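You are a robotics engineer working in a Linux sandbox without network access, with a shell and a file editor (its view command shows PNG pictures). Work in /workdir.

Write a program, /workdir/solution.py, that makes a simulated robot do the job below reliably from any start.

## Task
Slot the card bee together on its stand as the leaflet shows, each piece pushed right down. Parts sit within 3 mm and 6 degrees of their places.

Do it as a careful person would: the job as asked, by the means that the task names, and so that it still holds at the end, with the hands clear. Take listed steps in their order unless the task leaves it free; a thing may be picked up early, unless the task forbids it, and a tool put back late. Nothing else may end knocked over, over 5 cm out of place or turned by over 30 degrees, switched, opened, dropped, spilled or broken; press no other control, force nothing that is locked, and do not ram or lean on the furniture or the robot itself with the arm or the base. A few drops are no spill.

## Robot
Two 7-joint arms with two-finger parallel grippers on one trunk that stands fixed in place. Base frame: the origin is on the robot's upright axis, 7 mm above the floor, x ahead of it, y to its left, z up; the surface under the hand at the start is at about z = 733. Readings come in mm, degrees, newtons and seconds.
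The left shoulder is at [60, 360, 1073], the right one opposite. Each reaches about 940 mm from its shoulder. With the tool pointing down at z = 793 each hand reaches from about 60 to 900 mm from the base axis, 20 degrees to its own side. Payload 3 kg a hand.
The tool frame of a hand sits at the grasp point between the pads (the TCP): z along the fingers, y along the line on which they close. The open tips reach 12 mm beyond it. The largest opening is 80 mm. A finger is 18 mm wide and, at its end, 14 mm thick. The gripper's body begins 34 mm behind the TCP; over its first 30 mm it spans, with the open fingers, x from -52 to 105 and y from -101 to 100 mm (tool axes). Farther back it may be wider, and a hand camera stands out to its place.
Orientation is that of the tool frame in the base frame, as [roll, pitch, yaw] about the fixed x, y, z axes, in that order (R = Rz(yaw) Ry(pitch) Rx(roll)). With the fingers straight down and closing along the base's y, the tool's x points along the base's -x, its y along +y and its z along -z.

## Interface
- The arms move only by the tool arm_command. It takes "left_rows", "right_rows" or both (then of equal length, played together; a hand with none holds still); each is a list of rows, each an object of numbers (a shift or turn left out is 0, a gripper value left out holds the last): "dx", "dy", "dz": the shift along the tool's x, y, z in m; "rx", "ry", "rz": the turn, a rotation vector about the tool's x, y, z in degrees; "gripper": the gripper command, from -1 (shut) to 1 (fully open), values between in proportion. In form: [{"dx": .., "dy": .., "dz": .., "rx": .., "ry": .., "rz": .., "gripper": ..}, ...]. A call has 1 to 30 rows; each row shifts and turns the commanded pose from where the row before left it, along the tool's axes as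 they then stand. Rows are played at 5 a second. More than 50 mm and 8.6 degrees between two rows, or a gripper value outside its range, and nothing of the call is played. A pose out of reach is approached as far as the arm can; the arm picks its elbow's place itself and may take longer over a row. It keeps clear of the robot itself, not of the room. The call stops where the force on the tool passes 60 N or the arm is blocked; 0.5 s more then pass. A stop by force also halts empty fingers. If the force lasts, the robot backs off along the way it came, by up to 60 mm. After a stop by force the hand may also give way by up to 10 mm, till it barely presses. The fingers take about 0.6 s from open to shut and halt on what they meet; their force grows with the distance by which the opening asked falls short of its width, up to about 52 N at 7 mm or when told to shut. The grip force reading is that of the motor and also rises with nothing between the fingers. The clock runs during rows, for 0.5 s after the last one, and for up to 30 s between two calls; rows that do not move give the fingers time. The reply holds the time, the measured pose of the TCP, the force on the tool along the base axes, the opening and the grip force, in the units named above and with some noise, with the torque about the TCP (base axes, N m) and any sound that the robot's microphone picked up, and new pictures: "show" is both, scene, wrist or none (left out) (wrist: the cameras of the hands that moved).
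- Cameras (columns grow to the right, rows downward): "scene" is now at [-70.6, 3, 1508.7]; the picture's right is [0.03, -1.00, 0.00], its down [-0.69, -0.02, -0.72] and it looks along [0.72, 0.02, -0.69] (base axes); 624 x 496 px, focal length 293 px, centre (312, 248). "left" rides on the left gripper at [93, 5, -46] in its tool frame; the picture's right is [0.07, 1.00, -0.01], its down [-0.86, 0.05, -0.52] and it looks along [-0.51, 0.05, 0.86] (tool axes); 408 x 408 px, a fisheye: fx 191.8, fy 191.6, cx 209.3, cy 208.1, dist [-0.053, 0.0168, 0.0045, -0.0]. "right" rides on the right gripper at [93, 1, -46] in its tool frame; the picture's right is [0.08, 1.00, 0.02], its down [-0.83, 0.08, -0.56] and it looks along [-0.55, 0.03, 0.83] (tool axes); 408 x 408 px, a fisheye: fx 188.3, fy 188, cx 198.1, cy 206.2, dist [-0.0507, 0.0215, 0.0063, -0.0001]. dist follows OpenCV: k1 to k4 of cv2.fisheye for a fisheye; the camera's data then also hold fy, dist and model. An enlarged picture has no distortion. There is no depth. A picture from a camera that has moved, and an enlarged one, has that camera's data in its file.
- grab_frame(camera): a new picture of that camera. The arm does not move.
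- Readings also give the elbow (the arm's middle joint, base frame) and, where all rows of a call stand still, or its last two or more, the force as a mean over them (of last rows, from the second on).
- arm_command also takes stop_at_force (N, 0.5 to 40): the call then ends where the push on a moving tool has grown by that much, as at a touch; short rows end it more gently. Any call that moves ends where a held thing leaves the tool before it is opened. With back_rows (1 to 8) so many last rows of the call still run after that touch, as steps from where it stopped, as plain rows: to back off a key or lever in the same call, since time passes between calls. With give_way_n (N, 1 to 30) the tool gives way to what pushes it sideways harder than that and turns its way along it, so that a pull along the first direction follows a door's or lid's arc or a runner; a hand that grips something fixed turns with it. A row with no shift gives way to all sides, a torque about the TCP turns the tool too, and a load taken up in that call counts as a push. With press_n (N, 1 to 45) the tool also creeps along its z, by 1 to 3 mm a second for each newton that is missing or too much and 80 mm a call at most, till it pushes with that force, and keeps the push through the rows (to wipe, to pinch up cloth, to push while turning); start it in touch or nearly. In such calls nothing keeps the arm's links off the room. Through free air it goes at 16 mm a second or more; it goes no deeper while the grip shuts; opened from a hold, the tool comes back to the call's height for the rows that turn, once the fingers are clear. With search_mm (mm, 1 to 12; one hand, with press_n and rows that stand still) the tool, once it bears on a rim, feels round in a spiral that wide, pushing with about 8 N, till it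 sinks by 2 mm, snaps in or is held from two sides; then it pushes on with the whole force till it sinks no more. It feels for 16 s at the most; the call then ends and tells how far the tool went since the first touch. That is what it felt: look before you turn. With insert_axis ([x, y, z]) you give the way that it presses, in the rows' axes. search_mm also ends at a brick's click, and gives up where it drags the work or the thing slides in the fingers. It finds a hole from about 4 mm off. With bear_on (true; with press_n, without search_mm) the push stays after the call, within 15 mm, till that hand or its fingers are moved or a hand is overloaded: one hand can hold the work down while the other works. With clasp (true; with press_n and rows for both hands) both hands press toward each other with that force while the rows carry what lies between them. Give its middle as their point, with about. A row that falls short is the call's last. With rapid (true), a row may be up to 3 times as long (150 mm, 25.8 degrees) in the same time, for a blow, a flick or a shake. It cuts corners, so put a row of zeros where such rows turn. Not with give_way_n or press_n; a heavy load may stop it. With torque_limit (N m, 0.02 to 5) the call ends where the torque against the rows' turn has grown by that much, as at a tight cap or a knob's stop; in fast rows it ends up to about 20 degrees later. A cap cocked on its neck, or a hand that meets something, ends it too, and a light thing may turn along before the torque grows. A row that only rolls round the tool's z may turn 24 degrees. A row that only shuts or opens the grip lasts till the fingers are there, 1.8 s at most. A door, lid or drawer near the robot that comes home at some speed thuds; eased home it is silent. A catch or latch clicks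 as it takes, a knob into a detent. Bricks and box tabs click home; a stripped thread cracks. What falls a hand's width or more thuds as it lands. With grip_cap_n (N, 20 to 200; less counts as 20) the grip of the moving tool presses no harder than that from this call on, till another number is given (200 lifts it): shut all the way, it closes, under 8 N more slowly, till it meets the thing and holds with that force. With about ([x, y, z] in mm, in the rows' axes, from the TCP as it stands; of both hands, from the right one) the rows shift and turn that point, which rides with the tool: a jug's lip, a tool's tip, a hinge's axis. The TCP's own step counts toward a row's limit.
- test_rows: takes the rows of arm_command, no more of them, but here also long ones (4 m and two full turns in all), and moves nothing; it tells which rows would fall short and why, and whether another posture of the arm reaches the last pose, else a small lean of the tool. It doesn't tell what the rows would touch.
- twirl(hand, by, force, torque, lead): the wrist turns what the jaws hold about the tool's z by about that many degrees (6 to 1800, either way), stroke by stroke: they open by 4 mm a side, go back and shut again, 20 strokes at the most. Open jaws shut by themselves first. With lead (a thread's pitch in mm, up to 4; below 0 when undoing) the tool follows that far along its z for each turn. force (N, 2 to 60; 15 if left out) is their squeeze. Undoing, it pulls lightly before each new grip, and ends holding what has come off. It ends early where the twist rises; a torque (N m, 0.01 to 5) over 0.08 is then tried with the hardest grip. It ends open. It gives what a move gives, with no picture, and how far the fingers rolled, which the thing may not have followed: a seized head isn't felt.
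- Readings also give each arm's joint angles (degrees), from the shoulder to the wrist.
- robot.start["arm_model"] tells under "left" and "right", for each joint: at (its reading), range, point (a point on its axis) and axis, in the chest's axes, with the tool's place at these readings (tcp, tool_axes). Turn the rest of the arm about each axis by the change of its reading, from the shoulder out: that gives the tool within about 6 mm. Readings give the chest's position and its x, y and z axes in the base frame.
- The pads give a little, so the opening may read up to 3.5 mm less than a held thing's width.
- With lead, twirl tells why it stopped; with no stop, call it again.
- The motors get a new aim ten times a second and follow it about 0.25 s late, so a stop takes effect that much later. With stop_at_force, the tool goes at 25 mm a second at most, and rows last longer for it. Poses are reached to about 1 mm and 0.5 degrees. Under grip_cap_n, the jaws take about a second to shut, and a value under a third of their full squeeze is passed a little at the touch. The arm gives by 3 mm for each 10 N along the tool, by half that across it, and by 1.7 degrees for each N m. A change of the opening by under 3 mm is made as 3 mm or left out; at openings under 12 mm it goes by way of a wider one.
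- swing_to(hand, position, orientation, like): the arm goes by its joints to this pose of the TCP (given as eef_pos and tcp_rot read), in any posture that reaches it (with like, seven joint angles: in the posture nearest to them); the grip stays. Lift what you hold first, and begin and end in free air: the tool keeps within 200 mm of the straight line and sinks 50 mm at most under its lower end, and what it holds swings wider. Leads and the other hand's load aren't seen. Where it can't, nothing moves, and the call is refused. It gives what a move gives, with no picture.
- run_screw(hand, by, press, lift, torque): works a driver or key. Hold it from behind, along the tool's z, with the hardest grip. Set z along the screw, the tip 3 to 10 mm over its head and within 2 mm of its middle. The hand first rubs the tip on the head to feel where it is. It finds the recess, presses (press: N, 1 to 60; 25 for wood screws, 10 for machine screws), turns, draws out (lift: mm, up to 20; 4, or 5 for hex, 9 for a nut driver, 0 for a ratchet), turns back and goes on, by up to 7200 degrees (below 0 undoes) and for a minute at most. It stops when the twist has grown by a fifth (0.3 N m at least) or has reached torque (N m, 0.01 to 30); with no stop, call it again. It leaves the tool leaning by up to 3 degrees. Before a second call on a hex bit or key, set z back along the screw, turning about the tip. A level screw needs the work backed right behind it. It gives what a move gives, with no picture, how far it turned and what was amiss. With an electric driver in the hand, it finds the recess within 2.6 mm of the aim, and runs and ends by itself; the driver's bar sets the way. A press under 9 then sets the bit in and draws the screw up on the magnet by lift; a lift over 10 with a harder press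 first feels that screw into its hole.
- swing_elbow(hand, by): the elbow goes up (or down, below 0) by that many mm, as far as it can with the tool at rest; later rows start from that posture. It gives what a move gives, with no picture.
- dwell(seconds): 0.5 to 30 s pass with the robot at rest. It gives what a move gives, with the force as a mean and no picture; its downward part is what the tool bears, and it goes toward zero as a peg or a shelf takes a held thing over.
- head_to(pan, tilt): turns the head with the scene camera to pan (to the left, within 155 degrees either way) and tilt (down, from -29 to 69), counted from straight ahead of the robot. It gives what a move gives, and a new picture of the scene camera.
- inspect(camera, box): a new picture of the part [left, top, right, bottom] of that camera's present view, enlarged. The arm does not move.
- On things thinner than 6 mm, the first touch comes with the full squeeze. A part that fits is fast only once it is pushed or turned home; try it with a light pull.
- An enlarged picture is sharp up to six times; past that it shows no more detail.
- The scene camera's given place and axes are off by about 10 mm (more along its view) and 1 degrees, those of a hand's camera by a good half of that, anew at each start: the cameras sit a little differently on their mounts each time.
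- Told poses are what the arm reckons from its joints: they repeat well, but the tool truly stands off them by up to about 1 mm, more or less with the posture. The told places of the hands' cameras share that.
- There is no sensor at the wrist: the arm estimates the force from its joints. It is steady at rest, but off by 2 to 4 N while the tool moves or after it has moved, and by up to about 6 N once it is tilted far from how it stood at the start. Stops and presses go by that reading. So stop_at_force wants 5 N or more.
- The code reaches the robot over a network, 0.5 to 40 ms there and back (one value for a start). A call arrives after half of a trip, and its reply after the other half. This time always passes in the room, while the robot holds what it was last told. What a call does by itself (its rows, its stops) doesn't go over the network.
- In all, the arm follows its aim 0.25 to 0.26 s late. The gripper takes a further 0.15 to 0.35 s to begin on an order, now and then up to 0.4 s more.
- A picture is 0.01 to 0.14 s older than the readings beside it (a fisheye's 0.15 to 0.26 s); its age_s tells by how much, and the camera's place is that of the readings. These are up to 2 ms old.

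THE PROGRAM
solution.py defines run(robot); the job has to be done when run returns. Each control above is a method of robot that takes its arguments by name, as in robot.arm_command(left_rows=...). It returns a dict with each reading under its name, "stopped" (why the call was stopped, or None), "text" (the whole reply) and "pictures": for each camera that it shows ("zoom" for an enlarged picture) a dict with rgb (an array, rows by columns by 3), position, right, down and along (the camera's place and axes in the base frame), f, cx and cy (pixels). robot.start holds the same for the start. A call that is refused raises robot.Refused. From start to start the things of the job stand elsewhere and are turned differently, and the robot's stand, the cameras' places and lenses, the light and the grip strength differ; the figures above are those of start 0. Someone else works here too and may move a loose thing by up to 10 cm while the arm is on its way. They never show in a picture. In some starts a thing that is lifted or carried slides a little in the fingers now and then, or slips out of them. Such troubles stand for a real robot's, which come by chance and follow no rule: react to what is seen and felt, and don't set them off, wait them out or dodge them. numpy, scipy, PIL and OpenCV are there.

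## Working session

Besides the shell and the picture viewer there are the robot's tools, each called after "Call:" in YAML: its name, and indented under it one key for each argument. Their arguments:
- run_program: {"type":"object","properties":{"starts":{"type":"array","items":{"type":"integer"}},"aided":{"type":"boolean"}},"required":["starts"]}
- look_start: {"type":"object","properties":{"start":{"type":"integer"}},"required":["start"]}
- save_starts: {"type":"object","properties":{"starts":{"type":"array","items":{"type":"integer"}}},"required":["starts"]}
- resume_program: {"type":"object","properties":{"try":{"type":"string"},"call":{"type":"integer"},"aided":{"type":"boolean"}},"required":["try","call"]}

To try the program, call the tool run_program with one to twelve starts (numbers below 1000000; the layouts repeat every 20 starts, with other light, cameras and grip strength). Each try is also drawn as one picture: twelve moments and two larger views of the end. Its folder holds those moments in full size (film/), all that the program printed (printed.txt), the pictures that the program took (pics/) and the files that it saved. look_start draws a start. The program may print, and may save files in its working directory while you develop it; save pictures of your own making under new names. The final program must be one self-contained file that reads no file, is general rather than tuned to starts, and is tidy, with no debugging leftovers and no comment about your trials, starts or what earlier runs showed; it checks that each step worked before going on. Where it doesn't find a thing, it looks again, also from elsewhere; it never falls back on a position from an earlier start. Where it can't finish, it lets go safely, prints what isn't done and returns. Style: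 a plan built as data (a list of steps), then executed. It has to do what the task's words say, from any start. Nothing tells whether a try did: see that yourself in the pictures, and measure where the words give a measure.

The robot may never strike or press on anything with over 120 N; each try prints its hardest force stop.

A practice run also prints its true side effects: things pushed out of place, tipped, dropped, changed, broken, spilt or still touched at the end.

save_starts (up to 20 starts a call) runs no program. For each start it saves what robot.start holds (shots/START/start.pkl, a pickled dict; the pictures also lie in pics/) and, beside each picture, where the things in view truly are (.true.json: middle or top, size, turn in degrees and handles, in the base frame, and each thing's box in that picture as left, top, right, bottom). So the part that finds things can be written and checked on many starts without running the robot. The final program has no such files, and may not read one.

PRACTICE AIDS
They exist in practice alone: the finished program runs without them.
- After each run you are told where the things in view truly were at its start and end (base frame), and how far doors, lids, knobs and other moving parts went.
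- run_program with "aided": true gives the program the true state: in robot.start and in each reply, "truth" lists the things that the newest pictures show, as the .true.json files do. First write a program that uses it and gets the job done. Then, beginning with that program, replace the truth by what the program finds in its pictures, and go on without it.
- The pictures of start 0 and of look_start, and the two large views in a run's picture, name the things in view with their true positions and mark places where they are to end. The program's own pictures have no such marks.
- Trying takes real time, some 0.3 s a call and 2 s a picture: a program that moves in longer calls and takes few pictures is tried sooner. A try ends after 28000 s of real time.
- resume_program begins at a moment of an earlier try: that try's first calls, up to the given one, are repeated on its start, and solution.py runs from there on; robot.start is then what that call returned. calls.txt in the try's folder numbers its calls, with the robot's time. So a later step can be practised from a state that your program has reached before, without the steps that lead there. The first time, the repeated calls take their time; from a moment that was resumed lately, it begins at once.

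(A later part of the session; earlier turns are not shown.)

```bash
cd /workdir && sed -n 1,330p src/e_handling.py
```

```text
# ---------------------------------------------------------------------------- handling the pieces

# Where the finger tips go on each kind of piece: beside its middle line, and above the end of its slot.
Grip = namedtuple("Grip", "beside above")
GRIPS = {BODY: Grip((-12,), 10), LARGE_DISC: Grip((0,), 28.5), YELLOW_DISC: Grip((-15, 15), 18),
         SMALL_DISC: Grip((-14, 14), 13), FEELERS: Grip((-17, 17), 31), WING: Grip((0,), 50)}
PICK_OPENING, RELEASE_OPENING, WIDE_OPENING, PUSH_OPENINGS = 12.0, 7.5, 24.0, (26.0, 6.0)
LIFT = 22.0
SKEW = 20.0
SKIM, HOVER = -0.8, -1.8


def planar(vectors):
    """Vectors seen from above, as complex numbers."""
    return vectors[..., 0] + 1j * vectors[..., 1]


def spatial(number):
    return np.array([number.real, number.imag, 0.0])


# A way to guide a lying piece by its rim: the tool pose just clear of it, the one that bears on it, and the opening.
Cradle = namedtuple("Cradle", "clear bearing opening")


class Cradles:
    """The ways to set both open finger tips against the rim of a lying piece, without squeezing it."""

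    def __init__(self, piece):
        self.piece = piece
        axes = np.exp(1j * np.radians(np.arange(0, 180, 6)))[:, None]
        lanes, half = np.arange(-piece.shape.radius - 20, piece.shape.radius + 20), FINGER.high[0]
        rim = piece.outside(piece.shape.edges.points[piece.shape.edges.colours == RIM])
        rim = (planar(rim - piece.middle) / axes)[:, None]
        across = np.where(np.abs(rim.real - lanes[:, None]) < half, rim.imag, np.nan)
        sides = np.array([np.fmin.reduce(across, axis=-1), np.fmax.reduce(across, axis=-1)])
        ahead, behind = (np.arctan((np.roll(sides, -step, axis=-1) - sides) / step) for step in (4, -4))
        normals = np.exp(0.5j * (ahead + behind)) * np.reshape((1j, -1j), (2, 1, 1))
        usable = ((np.abs(ahead - behind) < 0.6).all(axis=0) & (np.abs(normals.sum(axis=0)) > 0.9)
                  & (np.abs(sides[1] - sides[0] - 46) < 32))
        self.normals = (normals * axes)[:, usable]
        self.contacts = ((lanes + half * np.clip(5 * normals.real, -1, 1) + 1j * sides) * axes)[:, usable]
        self.spots = ((lanes + 1j * sides.mean(axis=0)) * axes)[usable]
        self.headings = np.broadcast_to(np.angle(axes, deg=True), usable.shape)[usable]
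        self.openings = (sides[1] - sides[0])[usable]

    def suiting(self, twist, exact):
        """Those that guide the piece along a twist, the best first."""
        piece = self.piece
        travel = planar(moved(twist, piece.middle))
        force, moment = travel / abs(travel), twist[1, 0] / abs(travel) * (0.6 * piece.shape.radius) ** 2
        slant = abs(np.angle(force / planar(piece.pose[:3, 2]), deg=True))
        if piece.shape is FEELERS:
            return self.for_feelers(slant)
        if piece.shape is BODY:
            return itertools.chain(self.for_body(slant, moment, exact), self.forked(force, moment))
        return self.forked(force, moment)

    def tips_at(self, x, z, swing=0):
        return pressing(self.piece.outside((x, 0, z)), heading_of(self.piece.pose[:, 2]) + swing, 0)

    def for_feelers(self, slant):
        """Their rim is too fine for a V: the tips go astride the foot, or together between the stalks."""
        if slant < 75:
            yield Cradle(self.tips_at(0, 7), self.tips_at(0, 20), 22 * self.piece.size.value + 4.5)
        if slant > 135:
            yield Cradle(self.tips_at(0, 53, 90), self.tips_at(0, 44, 90), 6)

    def for_body(self, slant, moment, exact):
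        """It goes top first with the tips behind its tab, and any way, though not exactly, by its neck."""
        if slant < 15 and abs(moment) < 16:
            behind = BODY.low[2] - FINGER.high[0] / self.piece.size.value
            yield Cradle(self.tips_at(-14, behind - 5), self.tips_at(-14, behind), 16)
        if not exact:
            yield Cradle(self.tips_at(-62, 0, 90), self.tips_at(-62, 0, 90), 38 * self.piece.size.value + 4.5)

    def forked(self, force, moment):
        """The tips form a V that gives this force and moment with little friction."""
        moments = moment + np.reshape((-1, 1), (2, 1, 1)) * (0.4 * abs(moment) + 6)
        span = self.contacts[1] - self.contacts[0]
        second = span / np.abs(span) * (np.linspace(-1.2, 1.2, 25)[:, None]
                                        + 1j * (moments - (self.contacts[0].conj() * force).imag) / np.abs(span))
        slants = np.abs(np.angle([(force - second) / self.normals[0], second / self.normals[1]], deg=True))
        slants = slants.max(axis=0).min(axis=1).max(axis=0)
        order = np.argsort(slants + 10 * np.abs(np.abs(self.normals.sum(axis=0)) - 1.3) + 200 / self.openings)
        for index in order[slants[order] < 26][:60:6]:
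            pose = pressing(self.piece.middle + spatial(self.spots[index]), self.headings[index], 0)
            yield Cradle(shift(*-7 * unit(spatial(self.normals[:, index].sum()))) @ pose, pose, self.openings[index])


class Handler(Workshop):
    """Gets a piece into the fingers, however it stands or lies, and carries it."""

    def holding(self):
        return 0.8 < self.arm.opening < 4.4

    # -- a piece that stands

    def holds_on(self, piece, leans=(0, -25, 25, -50, 50)):
        """The ways to hold a piece for slotting it in, as tool poses in its frame."""
        grip = GRIPS[piece.shape]
        spots = [np.multiply((x, 0, grip.above), self.size.value) for x in grip.beside]
        return [shift(*spot) @ turn("y", lean) @ pointing_down(TIP * UP, flip)
                for spot in spots for lean in leans for flip in (0, 180)]

    def merit_of(self, piece, pose, opening):
        """How well the hand gets to this pose at the piece; minus infinity if it does not, or failed there twice."""
        failures = sum(np.abs(step_between(pose, failed)).max() < 8 for failed in self.failed_grips)
        if failures > 1 or hand_tilt(pose) > 55 or not self.arm.reaches(pose):
            return -np.inf
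        approach = [pose @ shift(z=-back) for back in (0, 12, 30, 60)]
        room = self.hand_clearance(approach, opening, self.others(piece) + [self.slab]).min()
        if room < 0:
            return -np.inf
        return (min(room, 3) - hand_tilt(pose) / 6 - abs(self.arm.wrist_turn(pose)) / 200
                - self.arm.distance_to(pose[:3, 3]) / 100)

    def is_wedged(self, piece):
        """Whether the piece stands with its slot on a rail of the rack, and so would take the rack along."""
        return self.rack.distance(piece.outside([(0, y, piece.shape.low[2] + 7) for y in range(-2, 3)])).max() < 0.7

    def best_hold(self, piece, seats):
        """The hold that suits both where the piece stands and one of the seats, or None."""
        if piece.upper_normal[2] > 0.5:
            return None
        options = []
        for hold in self.holds_on(piece):
            merit = self.merit_of(piece, piece.pose @ hold, PICK_OPENING - 2)
            if merit > -np.inf and self.is_wedged(piece):
                merit += self.rack.inside(moved(piece.pose @ hold, (20, 0, -60)))[1] / 2  # room for the other hand
            if merit > -np.inf:
                merit += max(self.merit_of(piece, seat @ hold, RELEASE_OPENING) for seat in seats)
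                options.append((merit, hold))
        merit, hold = max(options, key=lambda option: option[0], default=(-np.inf, None))
        return hold if merit > -np.inf else None

    def look_aslant(self, piece, pose):
        """A view of the piece's face from beside and above a tool pose at it."""
        sides = [shift(z=100) @ pose @ shift(y=side) for side in (-90, 90)]
        aside = min(sides, key=lambda side: self.arm.distance_to(side[:3, 3]) - 5 * side[2, 3])
        if norm((self.arm.tool.pose - pose)[:2, 3]) < 30:
            self.arm.go(shift(z=100) @ pose, aside)
        else:
            self.travel(self.arm, aside)
        return self.look(self.arm, piece.middle, piece.shape.radius + 25 if piece.parent is self.table else 110)

    def take(self, piece, hold, opening=PICK_OPENING):
        """Grips a standing piece by its faces, well centred so that nothing is jolted."""
        arm, name = self.arm, piece.shape.name
        self.failed_grips.append(piece.pose @ hold)
        arm.grip(opening)
        views = [self.look_aslant(piece, piece.pose @ hold)]
        before = piece.pose  # DEBUG
        base = next(base for base in (self.rack, self.stand, piece) if piece.rides_on(base))
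        self.fit(self.riders(base), views, {base: 2.5 * along_table(base)}, 8, 400)
        self.fit([piece], views, {piece: (1, 1, 0.5, 2, 1, 2)}, 5, 400)
        if self.belief(piece, views) < SEEN:
            DEBUG('take0', name, step_between(before, piece.pose), self.belief(piece, views), views=views)
            raise Trouble(f"the {name} is not where it was")
        arm.go(piece.pose @ hold @ shift(z=-70), piece.pose @ hold @ shift(z=-34), pace=25)
        arm.settle(piece.pose @ hold @ shift(z=-32), (1, 0.6, 3))
        views.append(self.look(arm, piece.middle + 10 * UP, 55))
        middle = piece.pose  # DEBUG
        self.fit(self.riders(base), views, {base: (1.5, 1.5, 0.4, 0, 0, 0.75), views[0].stance: 2 * ARM_ERROR}, 5, 400)
        foot = piece.shape.low[2]
        leanings = [piece.pose @ shift(z=foot) @ turn("x", lean) @ shift(z=-foot) for lean in (0, -2, 2, -4, 4)]
        self.try_poses(piece, views, leanings, (0.8, 1.6, 0.8, 1.6, 0.8, 2.5))
        self.fit([piece], views, {piece: (0.5, 1, 0.5, 1, 0.5, 1.5), views[0].stance: ARM_ERROR}, 2, 1)
        DEBUG('take', name, step_between(before, middle), step_between(middle, piece.pose), views[0].stance.place, [round(self.belief(piece, [v]), 2) for v in views], round(hand_tilt(piece.pose @ hold)), views=views)
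        if self.belief(piece, views[1:]) < SEEN:
            raise Trouble(f"the {name} is not where it was")
        if not arm.move(piece.pose @ hold @ shift(z=-26), piece.pose @ hold, pace=5, stop_at_force=8):
            raise Trouble(f"the fingers met something at the {name}")
        arm.settle(piece.pose @ hold, (1.0, 0.25, 1.0))
        self.close_on(piece)
        self.failed_grips.clear()

    def close_on(self, piece):
        arm, opening = self.arm, self.arm.opening
        piece.put(piece.pose, arm.tool)
        arm.grip(0, grip_cap_n=60)
        if arm.opening > CARD + 1.4:  # a piece that is gripped askew needs room to swing
            arm.move(shift(z=12) @ arm.tool.pose, pace=3)
        if not self.holding():
            DEBUG('grip', arm.opening)
            arm.grip(opening)
            self.lose(piece)
            raise Trouble(f"the {piece.shape.name} is not alone between the fingers")
        normal = piece.local[:3, 1]
        piece.local = turn_onto(normal, (0, np.sign(normal[1]), 0)) @ piece.local
        piece.local[1, 3] = 0

    # -- a piece in the fingers

    def presses_beside(self):
        """Where the other hand can come from and hold the rack down beside this one; the best leverage first."""
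        tops = RACK.faces.points[(RACK.faces.normals[:, 2] > 0) & (RACK.faces.points[:, :2] * (1, -1) > 30).all(axis=1)]
        tops = tops[np.unique(tops // (20, 6, 4), axis=0, return_index=True)[1]]
        things = self.things + hand_parts(shift(z=25) @ self.arm.tool.pose, CARD) + self.arm.parts[:3]
        for spot in self.rack.outside(tops[np.argsort(-tops[:, 1] - tops[:, 0] / 20)]):
            for swing in (0, 30, 60):
                press = pressing(spot, heading_of(-self.rack.pose[:, 1]) + swing, -18)
                aside = shift(*100 * self.rack.pose[:3, 0]) @ press @ shift(z=-220)
                way = [aside, *poses_along(aside, press @ shift(z=-30), 50, 90), press @ shift(z=-12)]
                if (self.helper.reaches(press) and self.hand_clearance(way, 0, things).min() > 5
                        and self.helper.could_follow(way)):
                    yield aside, press

    def rock_loose(self, piece):
        """Works the held piece upwards by rocking it under a light pull, so that it comes off without a jerk."""
        arm, start, resting = self.arm, self.arm.tool.place, self.arm.force
        pivot = piece.local @ shift(z=piece.shape.low[2] + 6)
        rocking = [pivot @ turn("x", angle) @ np.linalg.inv(pivot) for angle in (4, -4, 4, -4, 0)]
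        line = arm.tool.pose[:3, :3] @ unit(pivot[:3, 3])
        for wanted in np.linspace(12, 21, 24):
            height, pull = arm.tool.place[2] - start[2], arm.force - resting
            DEBUG('pull', arm.tool.place - start, pull)
            if height > LIFT or (height > 7 and pull @ line < 5):
                break
            arm.move(*shift(*(pull - wanted * line) / 5) @ arm.tool.pose @ rocking, pace=5, twist=4.5)
        arm.move(shift(z=10) @ arm.tool.pose, pace=1.5, stop_at_force=12)

    def pull_off(self, piece, aside, press):
        """Draws a wedged piece off the rack while the other hand holds that down."""
        helper = self.helper
        self.travel(helper, aside)
        helper.grip(0)
        if self.touch_down(helper, press) is None:
            raise Trouble("the rack is not under the fingers")
        helper.move(shift(z=-18) @ helper.tool.pose, pace=1.5)  # the arm gives: this presses with about 30 N
        DEBUG('holding down', self.rack.inside(helper.tool.place), hand_heading(press), helper.force)
        self.rock_loose(piece)
        helper.move(shift(z=26) @ helper.tool.pose, pace=2)
        helper.move(press @ shift(z=-30), aside, pace=20)

    def square_to_holder(self, piece, foot):
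        """Turns the held piece upright and in line with the rails, so that it does not bind between them."""
        normal = piece.pose[:3, 1]
        square = max((sign * axis for axis in self.rack.pose[:3, :2].T for sign in (-1, 1)), key=normal.dot)
        DEBUG('askew', self.rack.inside(foot), step_between(np.eye(4), turn_onto(normal, square))[3:], self.rack.distance(piece.skin).min())
        if angle_between(normal, square) < 9:
            self.arm.move(about(foot, turn_onto(normal, square)) @ self.arm.tool.pose, pace=3, twist=2)

    def rack_stayed(self, foot, lift):
        """Whether the rack fits the hand's picture better where it stood than lifted by one spot."""
        view, merits = self.look(self.arm, foot + lift, 60), []
        for spot in (foot, foot + lift):
            pivot = Frame(local=shift(*spot))
            rack = Part(RACK, self.size, pivot, shift(*-foot) @ self.rack.pose)
            things = [rack if thing is self.rack else thing for thing in self.things]
            fit([(rack, view)], {pivot: (1.5, 1.5, 1.5, 3, 3, 2)}, things, 8)
            merits.append(agreement(rack, [view], things))
        DEBUG('drawn', np.round(merits, 2).tolist(), views=[view])
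        return merits[0] >= merits[1]

    def lift(self, piece):
        """Lifts the piece that has just been gripped clear of what it stood in."""
        arm, start, foot = self.arm, self.arm.tool.pose, piece.outside((0, 0, piece.shape.low[2] + 6))
        on_rack = self.rack.distance(piece.skin).min() < 3
        hold_down = self.is_wedged(piece) and next(self.presses_beside(), None)
        if hold_down:
            self.pull_off(piece, *hold_down)
        elif on_rack:
            self.square_to_holder(piece, foot)
        arm.rise(max(0, start[2, 3] + LIFT - arm.tool.place[2]), pace=5)
        if on_rack and not self.rack_stayed(foot, (arm.tool.place[2] - start[2, 3]) * UP):
            arm.move(start, pace=2, stop_at_force=8)
            arm.grip(PICK_OPENING)
            raise Trouble(f"the {piece.shape.name} sticks in the rack")

    def carry(self, piece, end):
        """Takes the held piece to the tool pose `end`: clear of everything, low and over bare table where it can."""
        arm, start = self.arm, self.arm.tool.pose
        places = [start[:3, 3]]
        for heading in hand_heading(start) + np.arange(0, 360, 45):
            line = start[:3, 3] + np.outer(np.arange(10, 400, 10), towards(heading))
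            places.append(line[np.argmax(self.off_work(line) > 45)])
        places += [self.rack.outside((BOARD.high + 50) * (x, y, 0)) for x in (-1, 1) for y in (-1, 1)]
        beside = [self.stand.outside(towards(heading) * (195, 125, 0)) for heading in range(0, 360, 45)]
        lifts = [shift(*place[:2] - start[:2, 3], lift) @ start for place in places for lift in (0, 25, 50, 85)]
        turned = [shift(*place[:2] - end[:2, 3], height - end[2, 3]) @ end for place in places[1:] + beside
                  for height in (start[2, 3], start[2, 3] + 85, end[2, 3])]

        def toll(spots):
            return (1 + (spots[..., 2] - self.table.place[2]) / 50 + 9 * (self.inland(spots) < 90)
                    + 8 * (self.off_work(spots) < 25))

        way = self.way_through(lifts + turned + [end], moved(np.linalg.inv(arm.tool.pose), piece.skin[::2]),
                               self.others(piece) + [self.slab] + self.helper.parts[:3], toll,
                               lambda distance: np.minimum(1.5 + distance / 20, 7))
        DEBUG('route', way and [(pose[:3, 3] - self.table.place).round().tolist() for pose in way])
        if way is None:
            high = self.table.place[2] + 260
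            way = [start, *(shift(z=high - pose[2, 3]) @ pose for pose in (start, end)), end]
        arm.go(*way[1:], pace=22, twist=6)

    # -- a piece that lies

    def stroke(self, way, opening, depth, pace=5.0, widen=0.0):
        """Lowers the finger tips till they touch, aims `depth` below the touch, and follows the way.

        What they press on is set going and let go gently, for the sake of what stands on it."""
        arm = self.arm
        arm.grip(opening)
        self.travel(arm, way[0] @ shift(z=-100))
        height = self.touch_down(arm, way[0])
        level, limit = shift(z=0 if height is None else height - depth), 35 if depth > 0 else 15
        for first, last in itertools.pairwise(way):
            onset = [first] * 4 + poses_along(first, last, 0.25, 90)[:32] if depth > 0 else []
            if not arm.move(*level @ [first, *onset, last], pace=pace, twist=pace / 2, stop_at_force=limit):
                break
        DEBUG('stroke', arm.name, way[0][:3, 3], round(hand_heading(way[0])), round(hand_tilt(way[0])), round(opening), height and round(height, 1), step_between(level @ way[-1], arm.tool.pose)[:3], arm.force)
        arm.grip(min(opening + widen, 80))
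        arm.move(shift(z=depth + 5) @ arm.tool.pose, pace=0.25 if depth > 0 else 1.5)
        arm.go(arm.tool.pose @ shift(z=-100), pace=20)

    def sight_lying(self, piece):
        """Measures a piece that lies on the table near the hand."""
        near_bee = self.off_bee(piece.middle) < 160
        self.arm.go(shift(z=120 * near_bee) @ self.arm.tool.pose,
                    pointing_down(piece.middle + (115 + 120 * near_bee) * UP, hand_heading(self.arm.tool.pose)))
        view = self.look(self.arm, piece.middle, piece.shape.radius + 45)
        before = piece.pose  # DEBUG
        if self.try_poses(piece, [view], [piece.pose], 4 * IN_PLANE) < 0.85:
            self.find(piece, [view], scatter(piece.pose, (40, 0, 40, 0, 180, 0), 10000), 4 * IN_PLANE)
            self.find_turn(piece, [view], 2 * IN_PLANE)
        DEBUG('lying', step_between(before, piece.pose)[::2], round(self.belief(piece, [view]), 2), views=[view], extra=[self.slab])
        if self.belief(piece, [view]) < SEEN:
```

```bash
cd /workdir && sed -n 331,620p src/e_handling.py
```

```text
            raise Trouble(f"the {piece.shape.name} did not slide along")
        return view

    def push(self, piece, motions, exact=False):
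        """Pushes a lying piece along an arc, by the first of the motions for which there is a cradle and room."""
        cradles, others = Cradles(piece), self.others(piece)
        for motion in motions:
            twist = logm(motion).real
            length = norm(moved(twist, piece.middle))
            arc = expm(np.linspace(0, twist, 4 * int(max(length / 60, abs(twist[1, 0]) * 6) + 1) + 1))
            inland, room = self.inland(swept(arc, [piece.middle])), self.clearance(piece.skin[::2], arc, others)
            if (length < 0.5 or inland.min() < min(inland[0], inland[-1], 45) - 1
                    or (room < np.minimum(room[0] - 0.5 + np.linspace(0, length / 20, len(arc)), 8)).any()):
                continue
            for (clear, bearing, opening), flip in itertools.product(cradles.suiting(twist, exact), (0, 180)):
                way = [clear, *arc @ bearing, motion @ clear] @ turn("z", flip)
                if (all(map(self.arm.reaches, way)) and self.hand_clearance(way[:1], opening, [piece])[0] > 1.2
                        and self.hand_clearance(way, opening, others).min() > 2.5
                        and self.hand_clearance(way[-1:], opening + 16, others)[0] > 2.5):
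                    DEBUG('push', piece.shape.name, piece.middle, moved(motion, piece.middle), round(np.degrees(twist[1, 0])))
                    self.stroke([way[0], *way[1::4], way[-1]], opening, SKIM, widen=16)
                    piece.put(motion @ piece.pose, self.table)
                    return self.sight_lying(piece)
        return None

    def legs_towards(self, piece, goal):
        """Motions of a lying piece that bring it nearer to a pose, by way of bare table; the best first."""
        def toll(spots):
            return (1 + np.interp(self.off_work(spots), (0, 40, piece.shape.radius + 50), (60, 4, 0))
                    + np.interp(self.inland(spots), (0, 45, 90), (60, 4, 0))
                    + np.interp(self.arm.distance_to(spots), (320, 385, REACH - 100, REACH), (30, 0, 0, 10)))

        star = [length * towards(heading) for length in (45, 100, 170, 260) for heading in range(0, 360, 12)]
        spots = np.vstack([piece.middle, moved(goal, piece.shape.middle * self.size.value), piece.middle + star])
        costs = fares(spots, toll)
        left = dijkstra(costs, indices=1)
        swing = wrapped(heading_of(goal[:, 2]) - heading_of(piece.pose[:, 2]))
        legs = [(left[index] + 2 * abs(wrapped(swing - part)), index, part) for index in range(1, len(spots))
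                for part in {np.clip(swing, -100, 100), swing / 2, 0, -35, 35}
                if norm(spots[index] - spots[0]) < 300 and (index == 1 or self.inland(spots[index]) > 45)]
        legs.sort(key=lambda leg: leg[0] + 0.7 * costs[0, leg[1]] + self.variety.uniform(0, 25))
        for rest, index, part in legs:
            if rest < left[0] + 2 * abs(swing) + 100:
                yield shift(*(spots[index] - spots[0])[:2]) @ about(piece.middle, turn("z", part))

    def is_flat(self, piece):
        return piece.skin[:, 2].max() < self.table.place[2] + 2 * CARD

    def push_to(self, piece, place):
        """Pushes a lying piece to about a place; False if it was not moved."""
        for leg in range(12):
            way = (place - piece.middle)[:2]
            if norm(way) < 70 or not self.push(piece, self.legs_towards(piece, shift(*way) @ piece.pose)):
                break
        return leg > 0

    def clear_way_for(self, piece):
        """Pushes aside the other fallen pieces that lie between this one and the left corner."""
        def remoteness(piece):
            return norm(piece.middle - self.bay)

        siding = self.slab.outside((320, -120, 0))
        for other in sorted(filter(self.is_flat, self.others(piece)), key=remoteness):
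            if remoteness(other) < remoteness(piece) + 50 and norm(other.middle - siding) > 120:
                self.push_to(other, siding)

    def brink_grip(self, piece):
        """The level tool pose for taking a piece at the front or the left edge, and that edge."""
        margin = max(piece.shape.high[0], -piece.shape.low[0]) + 35
        options = []
        for inward, along, heading in (((1, 0, 0), (0, -1, 0), -SKEW), ((0, -1, 0), (1, 0, 0), SKEW - 90)):
            spot = np.multiply(along, margin) + CARD / 2 * UP
            pose = self.slab.pose @ pointing_down(spot, heading - 90) @ turn("x", 90) @ shift(z=-TIP - 7.5)
            edge = (np.multiply(along, margin - 25), np.multiply(along, margin + 110)), inward
            if self.gets_level_to(pose):
                leeway = sum(self.gets_level_to(pose @ shift(x=aside)) for aside in (-35, 35))
                options.append((1000 * leeway - abs(self.arm.distance_to(pose[:3, 3]) - 400), pose, edge))
        if not options:
            raise Trouble("the table's edge is out of reach")
        _, pose, edge = max(options, key=lambda option: option[0])
        return np.linalg.inv(self.slab.pose) @ pose, edge

    def gets_level_to(self, pose):
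        return self.arm.could_follow([one @ shift(z=-45) for one in self.raising(pose, 70)[::-1]] + [pose])

    @staticmethod
    def raising(pose, length):
        """Tool poses that raise a lying piece like a lid, about a line `length` ahead of the level hand."""
        ahead, hinge = pose[:3, 2], moved(pose, (0, 0, length))
        axis = unit(np.cross(UP, ahead))
        return [shift(*(60 * ahead + 10 * UP) * angle / 90) @ about(hinge, poses_from([0, 0, 0, *angle * axis])) @ pose
                for angle in range(0, 91, 18)]

    def sight_edge(self, ends, inward):
        view = self.look_from(self.arm, self.slab.outside(np.mean(ends, axis=0)), 180 if inward[1] else 90, 280, 150)
        before = self.slab.pose  # DEBUG
        self.find_table_edge(view, ends, inward, np.arange(-40, 40, 1.0), np.arange(-2, 2.1, 0.5))
        self.fit([self.slab], [view], {self.slab: 2 * ON_TABLE}, 5)
        DEBUG('edge', inward, step_between(before, self.slab.pose), views=[view], extra=[self.slab])

    def push_to_brink(self, piece):
        """Pushes a lying piece till its top juts over the table's edge; returns the hold there, or None."""
        level, edge = self.brink_grip(piece)
        self.sight_edge(*edge)
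        holds = [hold for hold in self.holds_on(piece, [0]) if (piece.pose @ hold)[2, 1] * level[2, 1] > 0]

        def short_of_brink(hold, distance):
            return self.slab.pose @ level @ shift(z=distance) @ np.linalg.inv(hold)

        hold = max(holds, key=lambda hold: self.inland(moved(short_of_brink(hold, 0), piece.shape.middle)))
        for _ in range(18):
            pose = piece.pose @ hold
            miss = step_between(self.slab.pose @ level, pose)
            gap = -self.inland(moved(pose, [(-9, 0, TIP), (9, 0, TIP)])).max()
            DEBUG('miss', miss[::2], round(gap, 1))
            lined_up = abs(miss[4]) < 11 + miss[2] / 15 and abs(miss[0]) < 25 and miss[2] < 110
            if lined_up and (gap < 2 or self.gets_level_to(pose)):
                if 2 < gap < 7:
                    return hold
                aim = pose @ shift(z=gap - 4.5 + 10 * (gap < -25))
                motions = [aim @ turn("y", -share * miss[4]) @ np.linalg.inv(pose) for share in (1, 0.5, 0)]
                view = self.push(piece, motions, exact=gap < 2)
                if view:
                    self.fit([self.slab], [view], {self.slab: ON_TABLE}, 3)
                    continue
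            if not self.push(piece, self.legs_towards(piece, short_of_brink(hold, 75))):
                break
        return None

    def take_at_brink(self, piece):
        """Takes a lying piece by its faces at the table's edge. The right arm only passes it on to the left."""
        arm = self.arm
        if arm.side < 0:
            return self.push_to(piece, self.bay)
        self.clear_way_for(piece)
        hold = self.push_to_brink(piece)
        if hold is None:
            return False
        pose = shift(z=1) @ piece.pose @ hold
        arc = self.raising(pose, hold[2, 3] - piece.shape.low[2] * self.size.value)
        arm.grip(WIDE_OPENING)
        self.travel(arm, arc[-1] @ shift(z=-45))
        arm.go(*(one @ shift(z=-45) for one in arc[::-1]), twist=6)
        arm.settle(pose @ shift(z=-40), (1, 1, 2))
        arm.move(pose, pace=5, stop_at_force=10)
        self.close_on(piece)
        arm.go(*(shift(z=4) @ one for one in arc), pace=12, twist=6)
        arm.raise_elbow()
        return True

    # -- a piece that leans or is lodged

    def slides_of(self, piece):
        """Straight slides towards the bare table, the better ones first: the way, its shifts, and the gain at each."""
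        base = self.rack if self.off_rack(piece.middle) < self.off_bee(piece.middle) else self.stand
        slides, skin = [], piece.skin[::3]
        for heading in heading_of(base.pose[:, 0]) + np.arange(0, 360, 15):
            shifts = np.array([shift(*length * towards(heading)) for length in range(0, 150, 6)])
            room, middles = self.clearance(skin, shifts, self.others(piece)), swept(shifts, [piece.middle])[:, 0]
            gains = (np.minimum(self.off_work(swept(shifts, skin)), 50).mean(axis=1) - np.arange(len(shifts))
                     + np.minimum(self.off_bee(middles), 130) / 3
                     - np.maximum(self.arm.distance_to(middles) - (REACH - 110), 0))
            free = (room > min(-2.5, room[0] - 1)) & (self.inland(middles) > 45)
            slides.append((towards(heading), shifts, (gains - gains[0]) * np.cumprod(free)))
        slides.sort(key=lambda slide: -slide[2].max() * self.variety.uniform(0.8, 1))
        return [slide for slide in slides[:10] if slide[2].max() > max(3, slides[0][2].max() / 3)]

    def slide_from(self, piece, spots, shifts, gains, opening, depth, overlap=0):
        """Makes a slide with the finger tips on the first of the spots at which the hand has room for it."""
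        def has_room(poses, things):
            return (self.hand_clearance(poses, opening, things + [self.slab]) > 1.2) & [*map(self.arm.reaches, poses)]

        for lean in (12 * (depth > 0), -20, 20, -42, 42):
            poses = np.array([pressing(spot, heading_of(shifts[1, :, 3]) + swing, lean)
                              for swing in (0, 180, 30, -150, -30, 150, 90, -90) for spot in spots])
            for pose in poses[has_room(poses, self.others(piece) + [piece] * (depth < 0))][:6]:
                met = self.hand_clearance(shifts[:6] @ shift(z=overlap) @ pose, opening, [piece]) < 0.3
                way = shifts @ shifts[np.argmax(met)] @ pose
                gained = gains * np.cumprod(has_room([pose @ shift(z=-25), *way], self.others(piece)))[1:] * met.any()
                if gained.max() > max(3, gains.max() / 3):
                    DEBUG('slide', piece.shape.name, depth, overlap, lean, round(gained.max()), shifts[np.argmax(gained), :2, 3])
                    self.stroke([pose, way[np.argmax(gained)]], opening, depth, 4)
                    piece.put(shifts[np.argmax(gained)] @ piece.pose, self.table)
                    return True
        return False

    def shove_clear(self, piece):
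        """Pushes a piece by its rim off what it lies on or against, with the tips as far down as there is room."""
        middle_plane, slides = piece.outside(piece.shape.skin * (1, 0, 1)), self.slides_of(piece)
        for sink, opening in itertools.product((16, 10, 6, 3, 0), PUSH_OPENINGS):
            for way, shifts, gains in slides:
                lane = middle_plane[np.abs((middle_plane - piece.middle) @ np.cross(UP, way)) < 10]
                rear = lane[lane @ way < (lane @ way).min() + 3].mean(axis=0)
                spots = [rear - back * way + aside * np.cross(UP, way) - sink * UP
                         for back, aside in ((14, 0), (22, 0), (7, 0), (14, -7), (14, 7))]
                if self.slide_from(piece, spots, shifts, gains, opening, HOVER, sink / 3):
                    return True
        return False

    def drag_clear(self, piece):
        """Draws a piece a short way by a light press on its face, where its rim is out of reach."""
        faces = piece.shape.faces
        inner = (faces.normals @ piece.pose[2, :3] > 0.6) & (piece.shape.solids[0].flat_distance(faces.points) < -4)
        spots = piece.outside(faces.points[inner])
        spread = spots[np.argsort(norm(spots - piece.middle) + 4 * spots[:, 2])][::len(spots) // 8 + 1]
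        freest = spots[np.argsort(-self.off_work(spots))][:len(spots) // 5 + 1]
        spots = np.vstack([spread, self.variety.permutation(freest)[:6]])
        return inner.any() and any(self.slide_from(piece, spots, shifts[:6], gains[:6], min(PUSH_OPENINGS), 3)
                                   for _, shifts, gains in self.slides_of(piece)[:4])

    def pinches_on(self, piece):
        """Ways to pinch whatever part of a piece is uppermost, as tool poses."""
        normal, skin = piece.upper_normal, piece.skin
        level = unit(np.cross(normal, UP))
        plane = np.eye(4)
        plane[:3] = np.c_[level, normal, np.cross(level, normal), piece.middle]
        slant = 90 - angle_between(normal, UP)
        for lean, across in itertools.product((0, -25, 25), (0, -10, 10, -20, 20, -40, 40)):
            lane = plane @ turn("y", lean) @ shift(x=across)
            points = moved(np.linalg.inv(lane), skin)
            top = points[np.abs(points[:, 0]) < 3, 2].max(initial=-999)
            if (piece.distance(moved(lane, [(x, 0, top - 7) for x in (-3, 0, 3)])) < 0).sum() >= 2:
                for mismatch, flip in itertools.product({min(slant, limit) for limit in (0, 12, 25)}, (0, 180)):
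                    yield lane @ shift(z=top - 6) @ turn("x", -mismatch) @ pointing_down((TIP - 7) * UP, flip)

    def fish_out(self, piece):
        """Pinches a piece that cannot be used as it stands, and lays it on the bare table."""
        options = [(self.merit_of(piece, pose, 18) - norm((pose[:3, 3] - piece.middle)[:2]) / 30
                    - 20 * abs(pose[:3, 2] @ piece.upper_normal), pose) for pose in self.pinches_on(piece)]
        merit, pose = max(options, key=lambda option: option[0], default=(-np.inf, None))
        if merit == -np.inf:
            return False
        self.take(piece, np.linalg.inv(piece.pose) @ pose, 18)
        self.lift(piece)
        self.lay_down(piece)
        return True

    def lay_down(self, piece):
        """Lays the held piece on the arm's free place, tipping it away from the edges."""
        arm = self.arm
        pose = pointing_down(self.bay, 225) @ turn("x", -25)
        lowest = moved(pose @ piece.local, piece.shape.skin * self.size.value)[:, 2].min()
        pose = shift(z=max(self.table.place[2] - lowest + 2, 25)) @ pose
        self.carry(piece, shift(z=20) @ pose)
        arm.move(pose, pace=4, stop_at_force=8)
        arm.grip(70)
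        self.lose(piece)
        arm.rise(60, pace=15)

    def retrieve(self, piece):
        """Brings a piece that cannot be taken as it is a stage further, in the best way for which there is room."""
        flat, place = self.is_flat(piece), piece.middle
        try:
            for action in (self.take_at_brink if flat else self.fish_out, self.shove_clear, self.drag_clear):
                for self.arm, self.helper in (self.arms, self.arms[::-1]):
                    self.park_both()
                    if action(piece) or norm(piece.middle - place) > 25:
                        return
        finally:
            self.arm, self.helper = self.arms
        raise Trouble(f"there is no room for the fingers at the {piece.shape.name}")

    def fetch(self, piece, seats):
        """Gets the piece into the fingers so that it can be put into one of the seats."""
        if self.held:
            self.lay_down(self.held)
            self.take_stock()
        for _ in range(8):
            if piece not in self.things:
                raise Trouble(f"the {piece.shape.name} was not found")
            hold = self.best_hold(piece, seats)
            if hold is None:
                self.retrieve(piece)
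            else:
                self.take(piece, hold)
            if self.held:
                self.lift(piece)
                return
            self.take_stock()
        raise Trouble(f"the {piece.shape.name} does not come free")
```

```bash
cd /workdir && cat src/c_robot.py
```

```text
# ---------------------------------------------------------------------------- the arms

NEAREST, REACH = 305.0, 778.0
FULL_STRETCH = 716.0
ROW_GRAIN = np.array([0.1, 0.1, 0.1, 0.01, 0.01, 0.01])


def pointing_down(place, heading):
    """The tool pose with the fingers straight down and the hand's camera towards `heading`."""
    return shift(*place) @ turn("z", heading) @ turn("x", 180)


def pressing(spot, heading, lean):
    """The tool pose in which the finger tips rest on the spot by one edge, slanting towards `heading`."""
    return pointing_down(spot, heading) @ turn("y", lean) @ shift(x=FINGER.high[0] * np.sign(lean), z=-TIP)


def hand_heading(pose):
    return heading_of(pose[:3, 0] + np.cross(UP, pose[:3, 1]))


def hand_tilt(pose):
    return angle_between(pose[:3, 2], -UP)


def wrist_of(pose):
    return moved(pose, (0, 0, -210))


def hand_parts(pose, opening):
    fingers = [Part(FINGER, local=pose @ turn("z", side) @ shift(y=opening / 2)) for side in (0, 180)]
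    return fingers + [Part(PALM, local=pose)]


class Arm:
    """One arm. Every move starts from the measured pose, so errors do not add up."""

    def __init__(self, robot, name):
        self.robot, self.name = robot, name
        self.side = 1 if name == "left" else -1
        self.shoulder = np.array([60.0, 360.0 * self.side, 1073.0])
        self.tool, self.swaying = Frame(), False
        self.read(robot.start)
        self.lens = robot.start["pictures"][name]
        self.camera_in_tool = np.linalg.inv(self.tool.pose) @ camera_pose(self.lens)

    def read(self, reply):
        self.tool.local = shift(*reply[self.name + "_eef_pos"]) @ turn("xyz", reply[self.name + "_tcp_rot"])
        self.opening = reply[self.name + "_grip_width"]
        self.force = np.array(reply[self.name + "_ft_force"])
        self.elbow = np.array(reply[self.name + "_elbow"])
        self.joints = reply[self.name + "_joint angles"]

    @property
    def parts(self):
        """The two fingers, the palm and the links, as they stand now."""
        ends = self.shoulder, wrist_of(self.tool.pose)
        return hand_parts(self.tool.pose, self.opening) + [
            Part(LINK, local=shift(*self.elbow) @ turn_onto(UP, end - self.elbow)) for end in ends]

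    def play(self, rows, **options):
        """Plays the rows; False if they were stopped."""
        for first in range(0, len(rows), 30):
            reply = self.robot.arm_command(**{self.name + "_rows": rows[first:first + 30]}, **options)
            self.read(reply)
            self.swaying = any(abs(rows[-1].get(axis, 0)) > 0.002 for axis in ("dx", "dy", "dz"))
            if reply["stopped"]:
                return False
        return True

    def poses_between(self, start, end, pace, twist):
        """Poses on the way to `end`: straight, but round the shoulder, and turning as the wrist allows."""
        swing = self.wrist_turn(end) - self.wrist_turn(start) + self.bearing(end) - self.bearing(start)
        halfway = shift(*(end - start)[:3, 3] / 2) @ about(start[:3, 3], turn("z", swing / 2)) @ start
        legs = itertools.pairwise([start, end] if abs(swing) < 120 else [start, halfway, end])
        least = min(NEAREST, self.distance_to(start[:3, 3]), self.distance_to(end[:3, 3]))
        return [self.outwards(pose, max(0, least - self.distance_to(pose[:3, 3])))
                for leg in legs for pose in poses_along(*leg, pace, twist)]

    def poses_through(self, waypoints, pace, twist):
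        poses = [self.tool.pose]
        for waypoint in waypoints:
            poses += self.poses_between(poses[-1], waypoint, pace, twist)
        return poses[1:]

    def rows_through(self, waypoints, pace, twist):
        """The arm rounds its rows, so each one makes up for the rounding of those before it."""
        rows, reached = [], self.tool.pose
        for pose in self.poses_through(waypoints, pace, twist):
            step = np.rint(step_between(reached, pose) / ROW_GRAIN) * ROW_GRAIN
            reached = reached @ poses_from(step)
            rows.append(dict(zip(("dx", "dy", "dz", "rx", "ry", "rz"), (step / (1000, 1000, 1000, 1, 1, 1)).tolist())))
        return rows

    def move(self, *waypoints, pace=40.0, twist=8.0, **options):
        """Moves through the poses by `pace` mm and `twist` degrees a row; False if it was stopped."""
        way = map(self.within_reach, self.poses_through(waypoints, pace, twist))
        return self.play(self.rows_through(way, 1.2 * pace, 1.05 * twist), **options)

    def go(self, *waypoints, **options):
        """Moves where nothing should stop the arm."""
        if not self.move(*waypoints, **options):
            raise Trouble(f"the {self.name} arm was stopped on its way")
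        if norm(self.tool.place - waypoints[-1][:3, 3]) > 12:
            raise Trouble(f"the {self.name} arm fell short of its aim")

    def rise(self, height, pace):
        self.go(shift(z=height) @ self.tool.pose, pace=pace)

    def settle(self, pose, within=(0.35, 0.35, 0.8)):
        """Corrects what is left of a move."""
        for _ in range(4):
            miss = np.abs(step_between(self.tool.pose, pose))
            if (miss[:3] < within).all() and miss[3:].max() < 0.6:
                return
            self.go(pose, pace=5)

    def grip(self, opening, **options):
        if not opening or abs(opening - self.opening) > 1:
            self.play([{"gripper": opening / 40 - 1}], **options)

    def straighten(self, pose):
        """Swings the arm back to its plain posture, with the elbow on top, if the upper arm has twisted."""
        if abs(self.joints[2]) > 45:
            before = self.joints  # DEBUG
            plain = [-self.side * self.bearing(pose), 0, 0, 135, 0, 50, self.side * self.wrist_turn(pose) - 45]
            with contextlib.suppress(self.robot.Refused):
                self.read(self.robot.swing_to(
                    hand=self.name, position=pose[:3, 3].tolist(), like=np.array(plain).tolist(),
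                    orientation=Rotation.from_matrix(pose[:3, :3]).as_euler("xyz", degrees=True).tolist()))
            DEBUG('straighten', self.name, before, self.joints)

    def raise_elbow(self):
        with contextlib.suppress(self.robot.Refused):
            self.read(self.robot.swing_elbow(hand=self.name, by=200))

    def bearing(self, pose):
        return heading_of(pose[:3, 3] - self.shoulder)

    def wrist_turn(self, pose):
        """How far the wrist is turned from the middle of its range with the tool at this pose."""
        return wrapped(hand_heading(pose) - self.bearing(pose) - (180 - 45 * self.side))

    def distance_to(self, place):
        return norm((place - self.shoulder)[..., :2])

    def stretch(self, pose):
        """How far the wrist joint is from the shoulder with the tool at this pose."""
        way = (wrist_of(pose) - self.shoulder) @ pose[:3, :3]
        return np.hypot(norm(way[:2]) - 88, way[2])

    def outwards(self, pose, distance):
        return shift(*distance * towards(self.bearing(pose))) @ pose

    def within_reach(self, pose):
        """The pose, drawn towards the shoulder if the arm is too short for it."""
        return self.outwards(pose, min(0, FULL_STRETCH - self.stretch(pose)))

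    def reaches(self, pose):
        return (self.stretch(pose) < FULL_STRETCH - 6 and self.distance_to(wrist_of(pose)) > NEAREST
                and abs(self.wrist_turn(pose)) < 150)

    def could_follow(self, waypoints):
        rows = self.rows_through(waypoints, 2000, 90)
        return "short" not in self.robot.test_rows(**{self.name + "_rows": rows})["text"]
```

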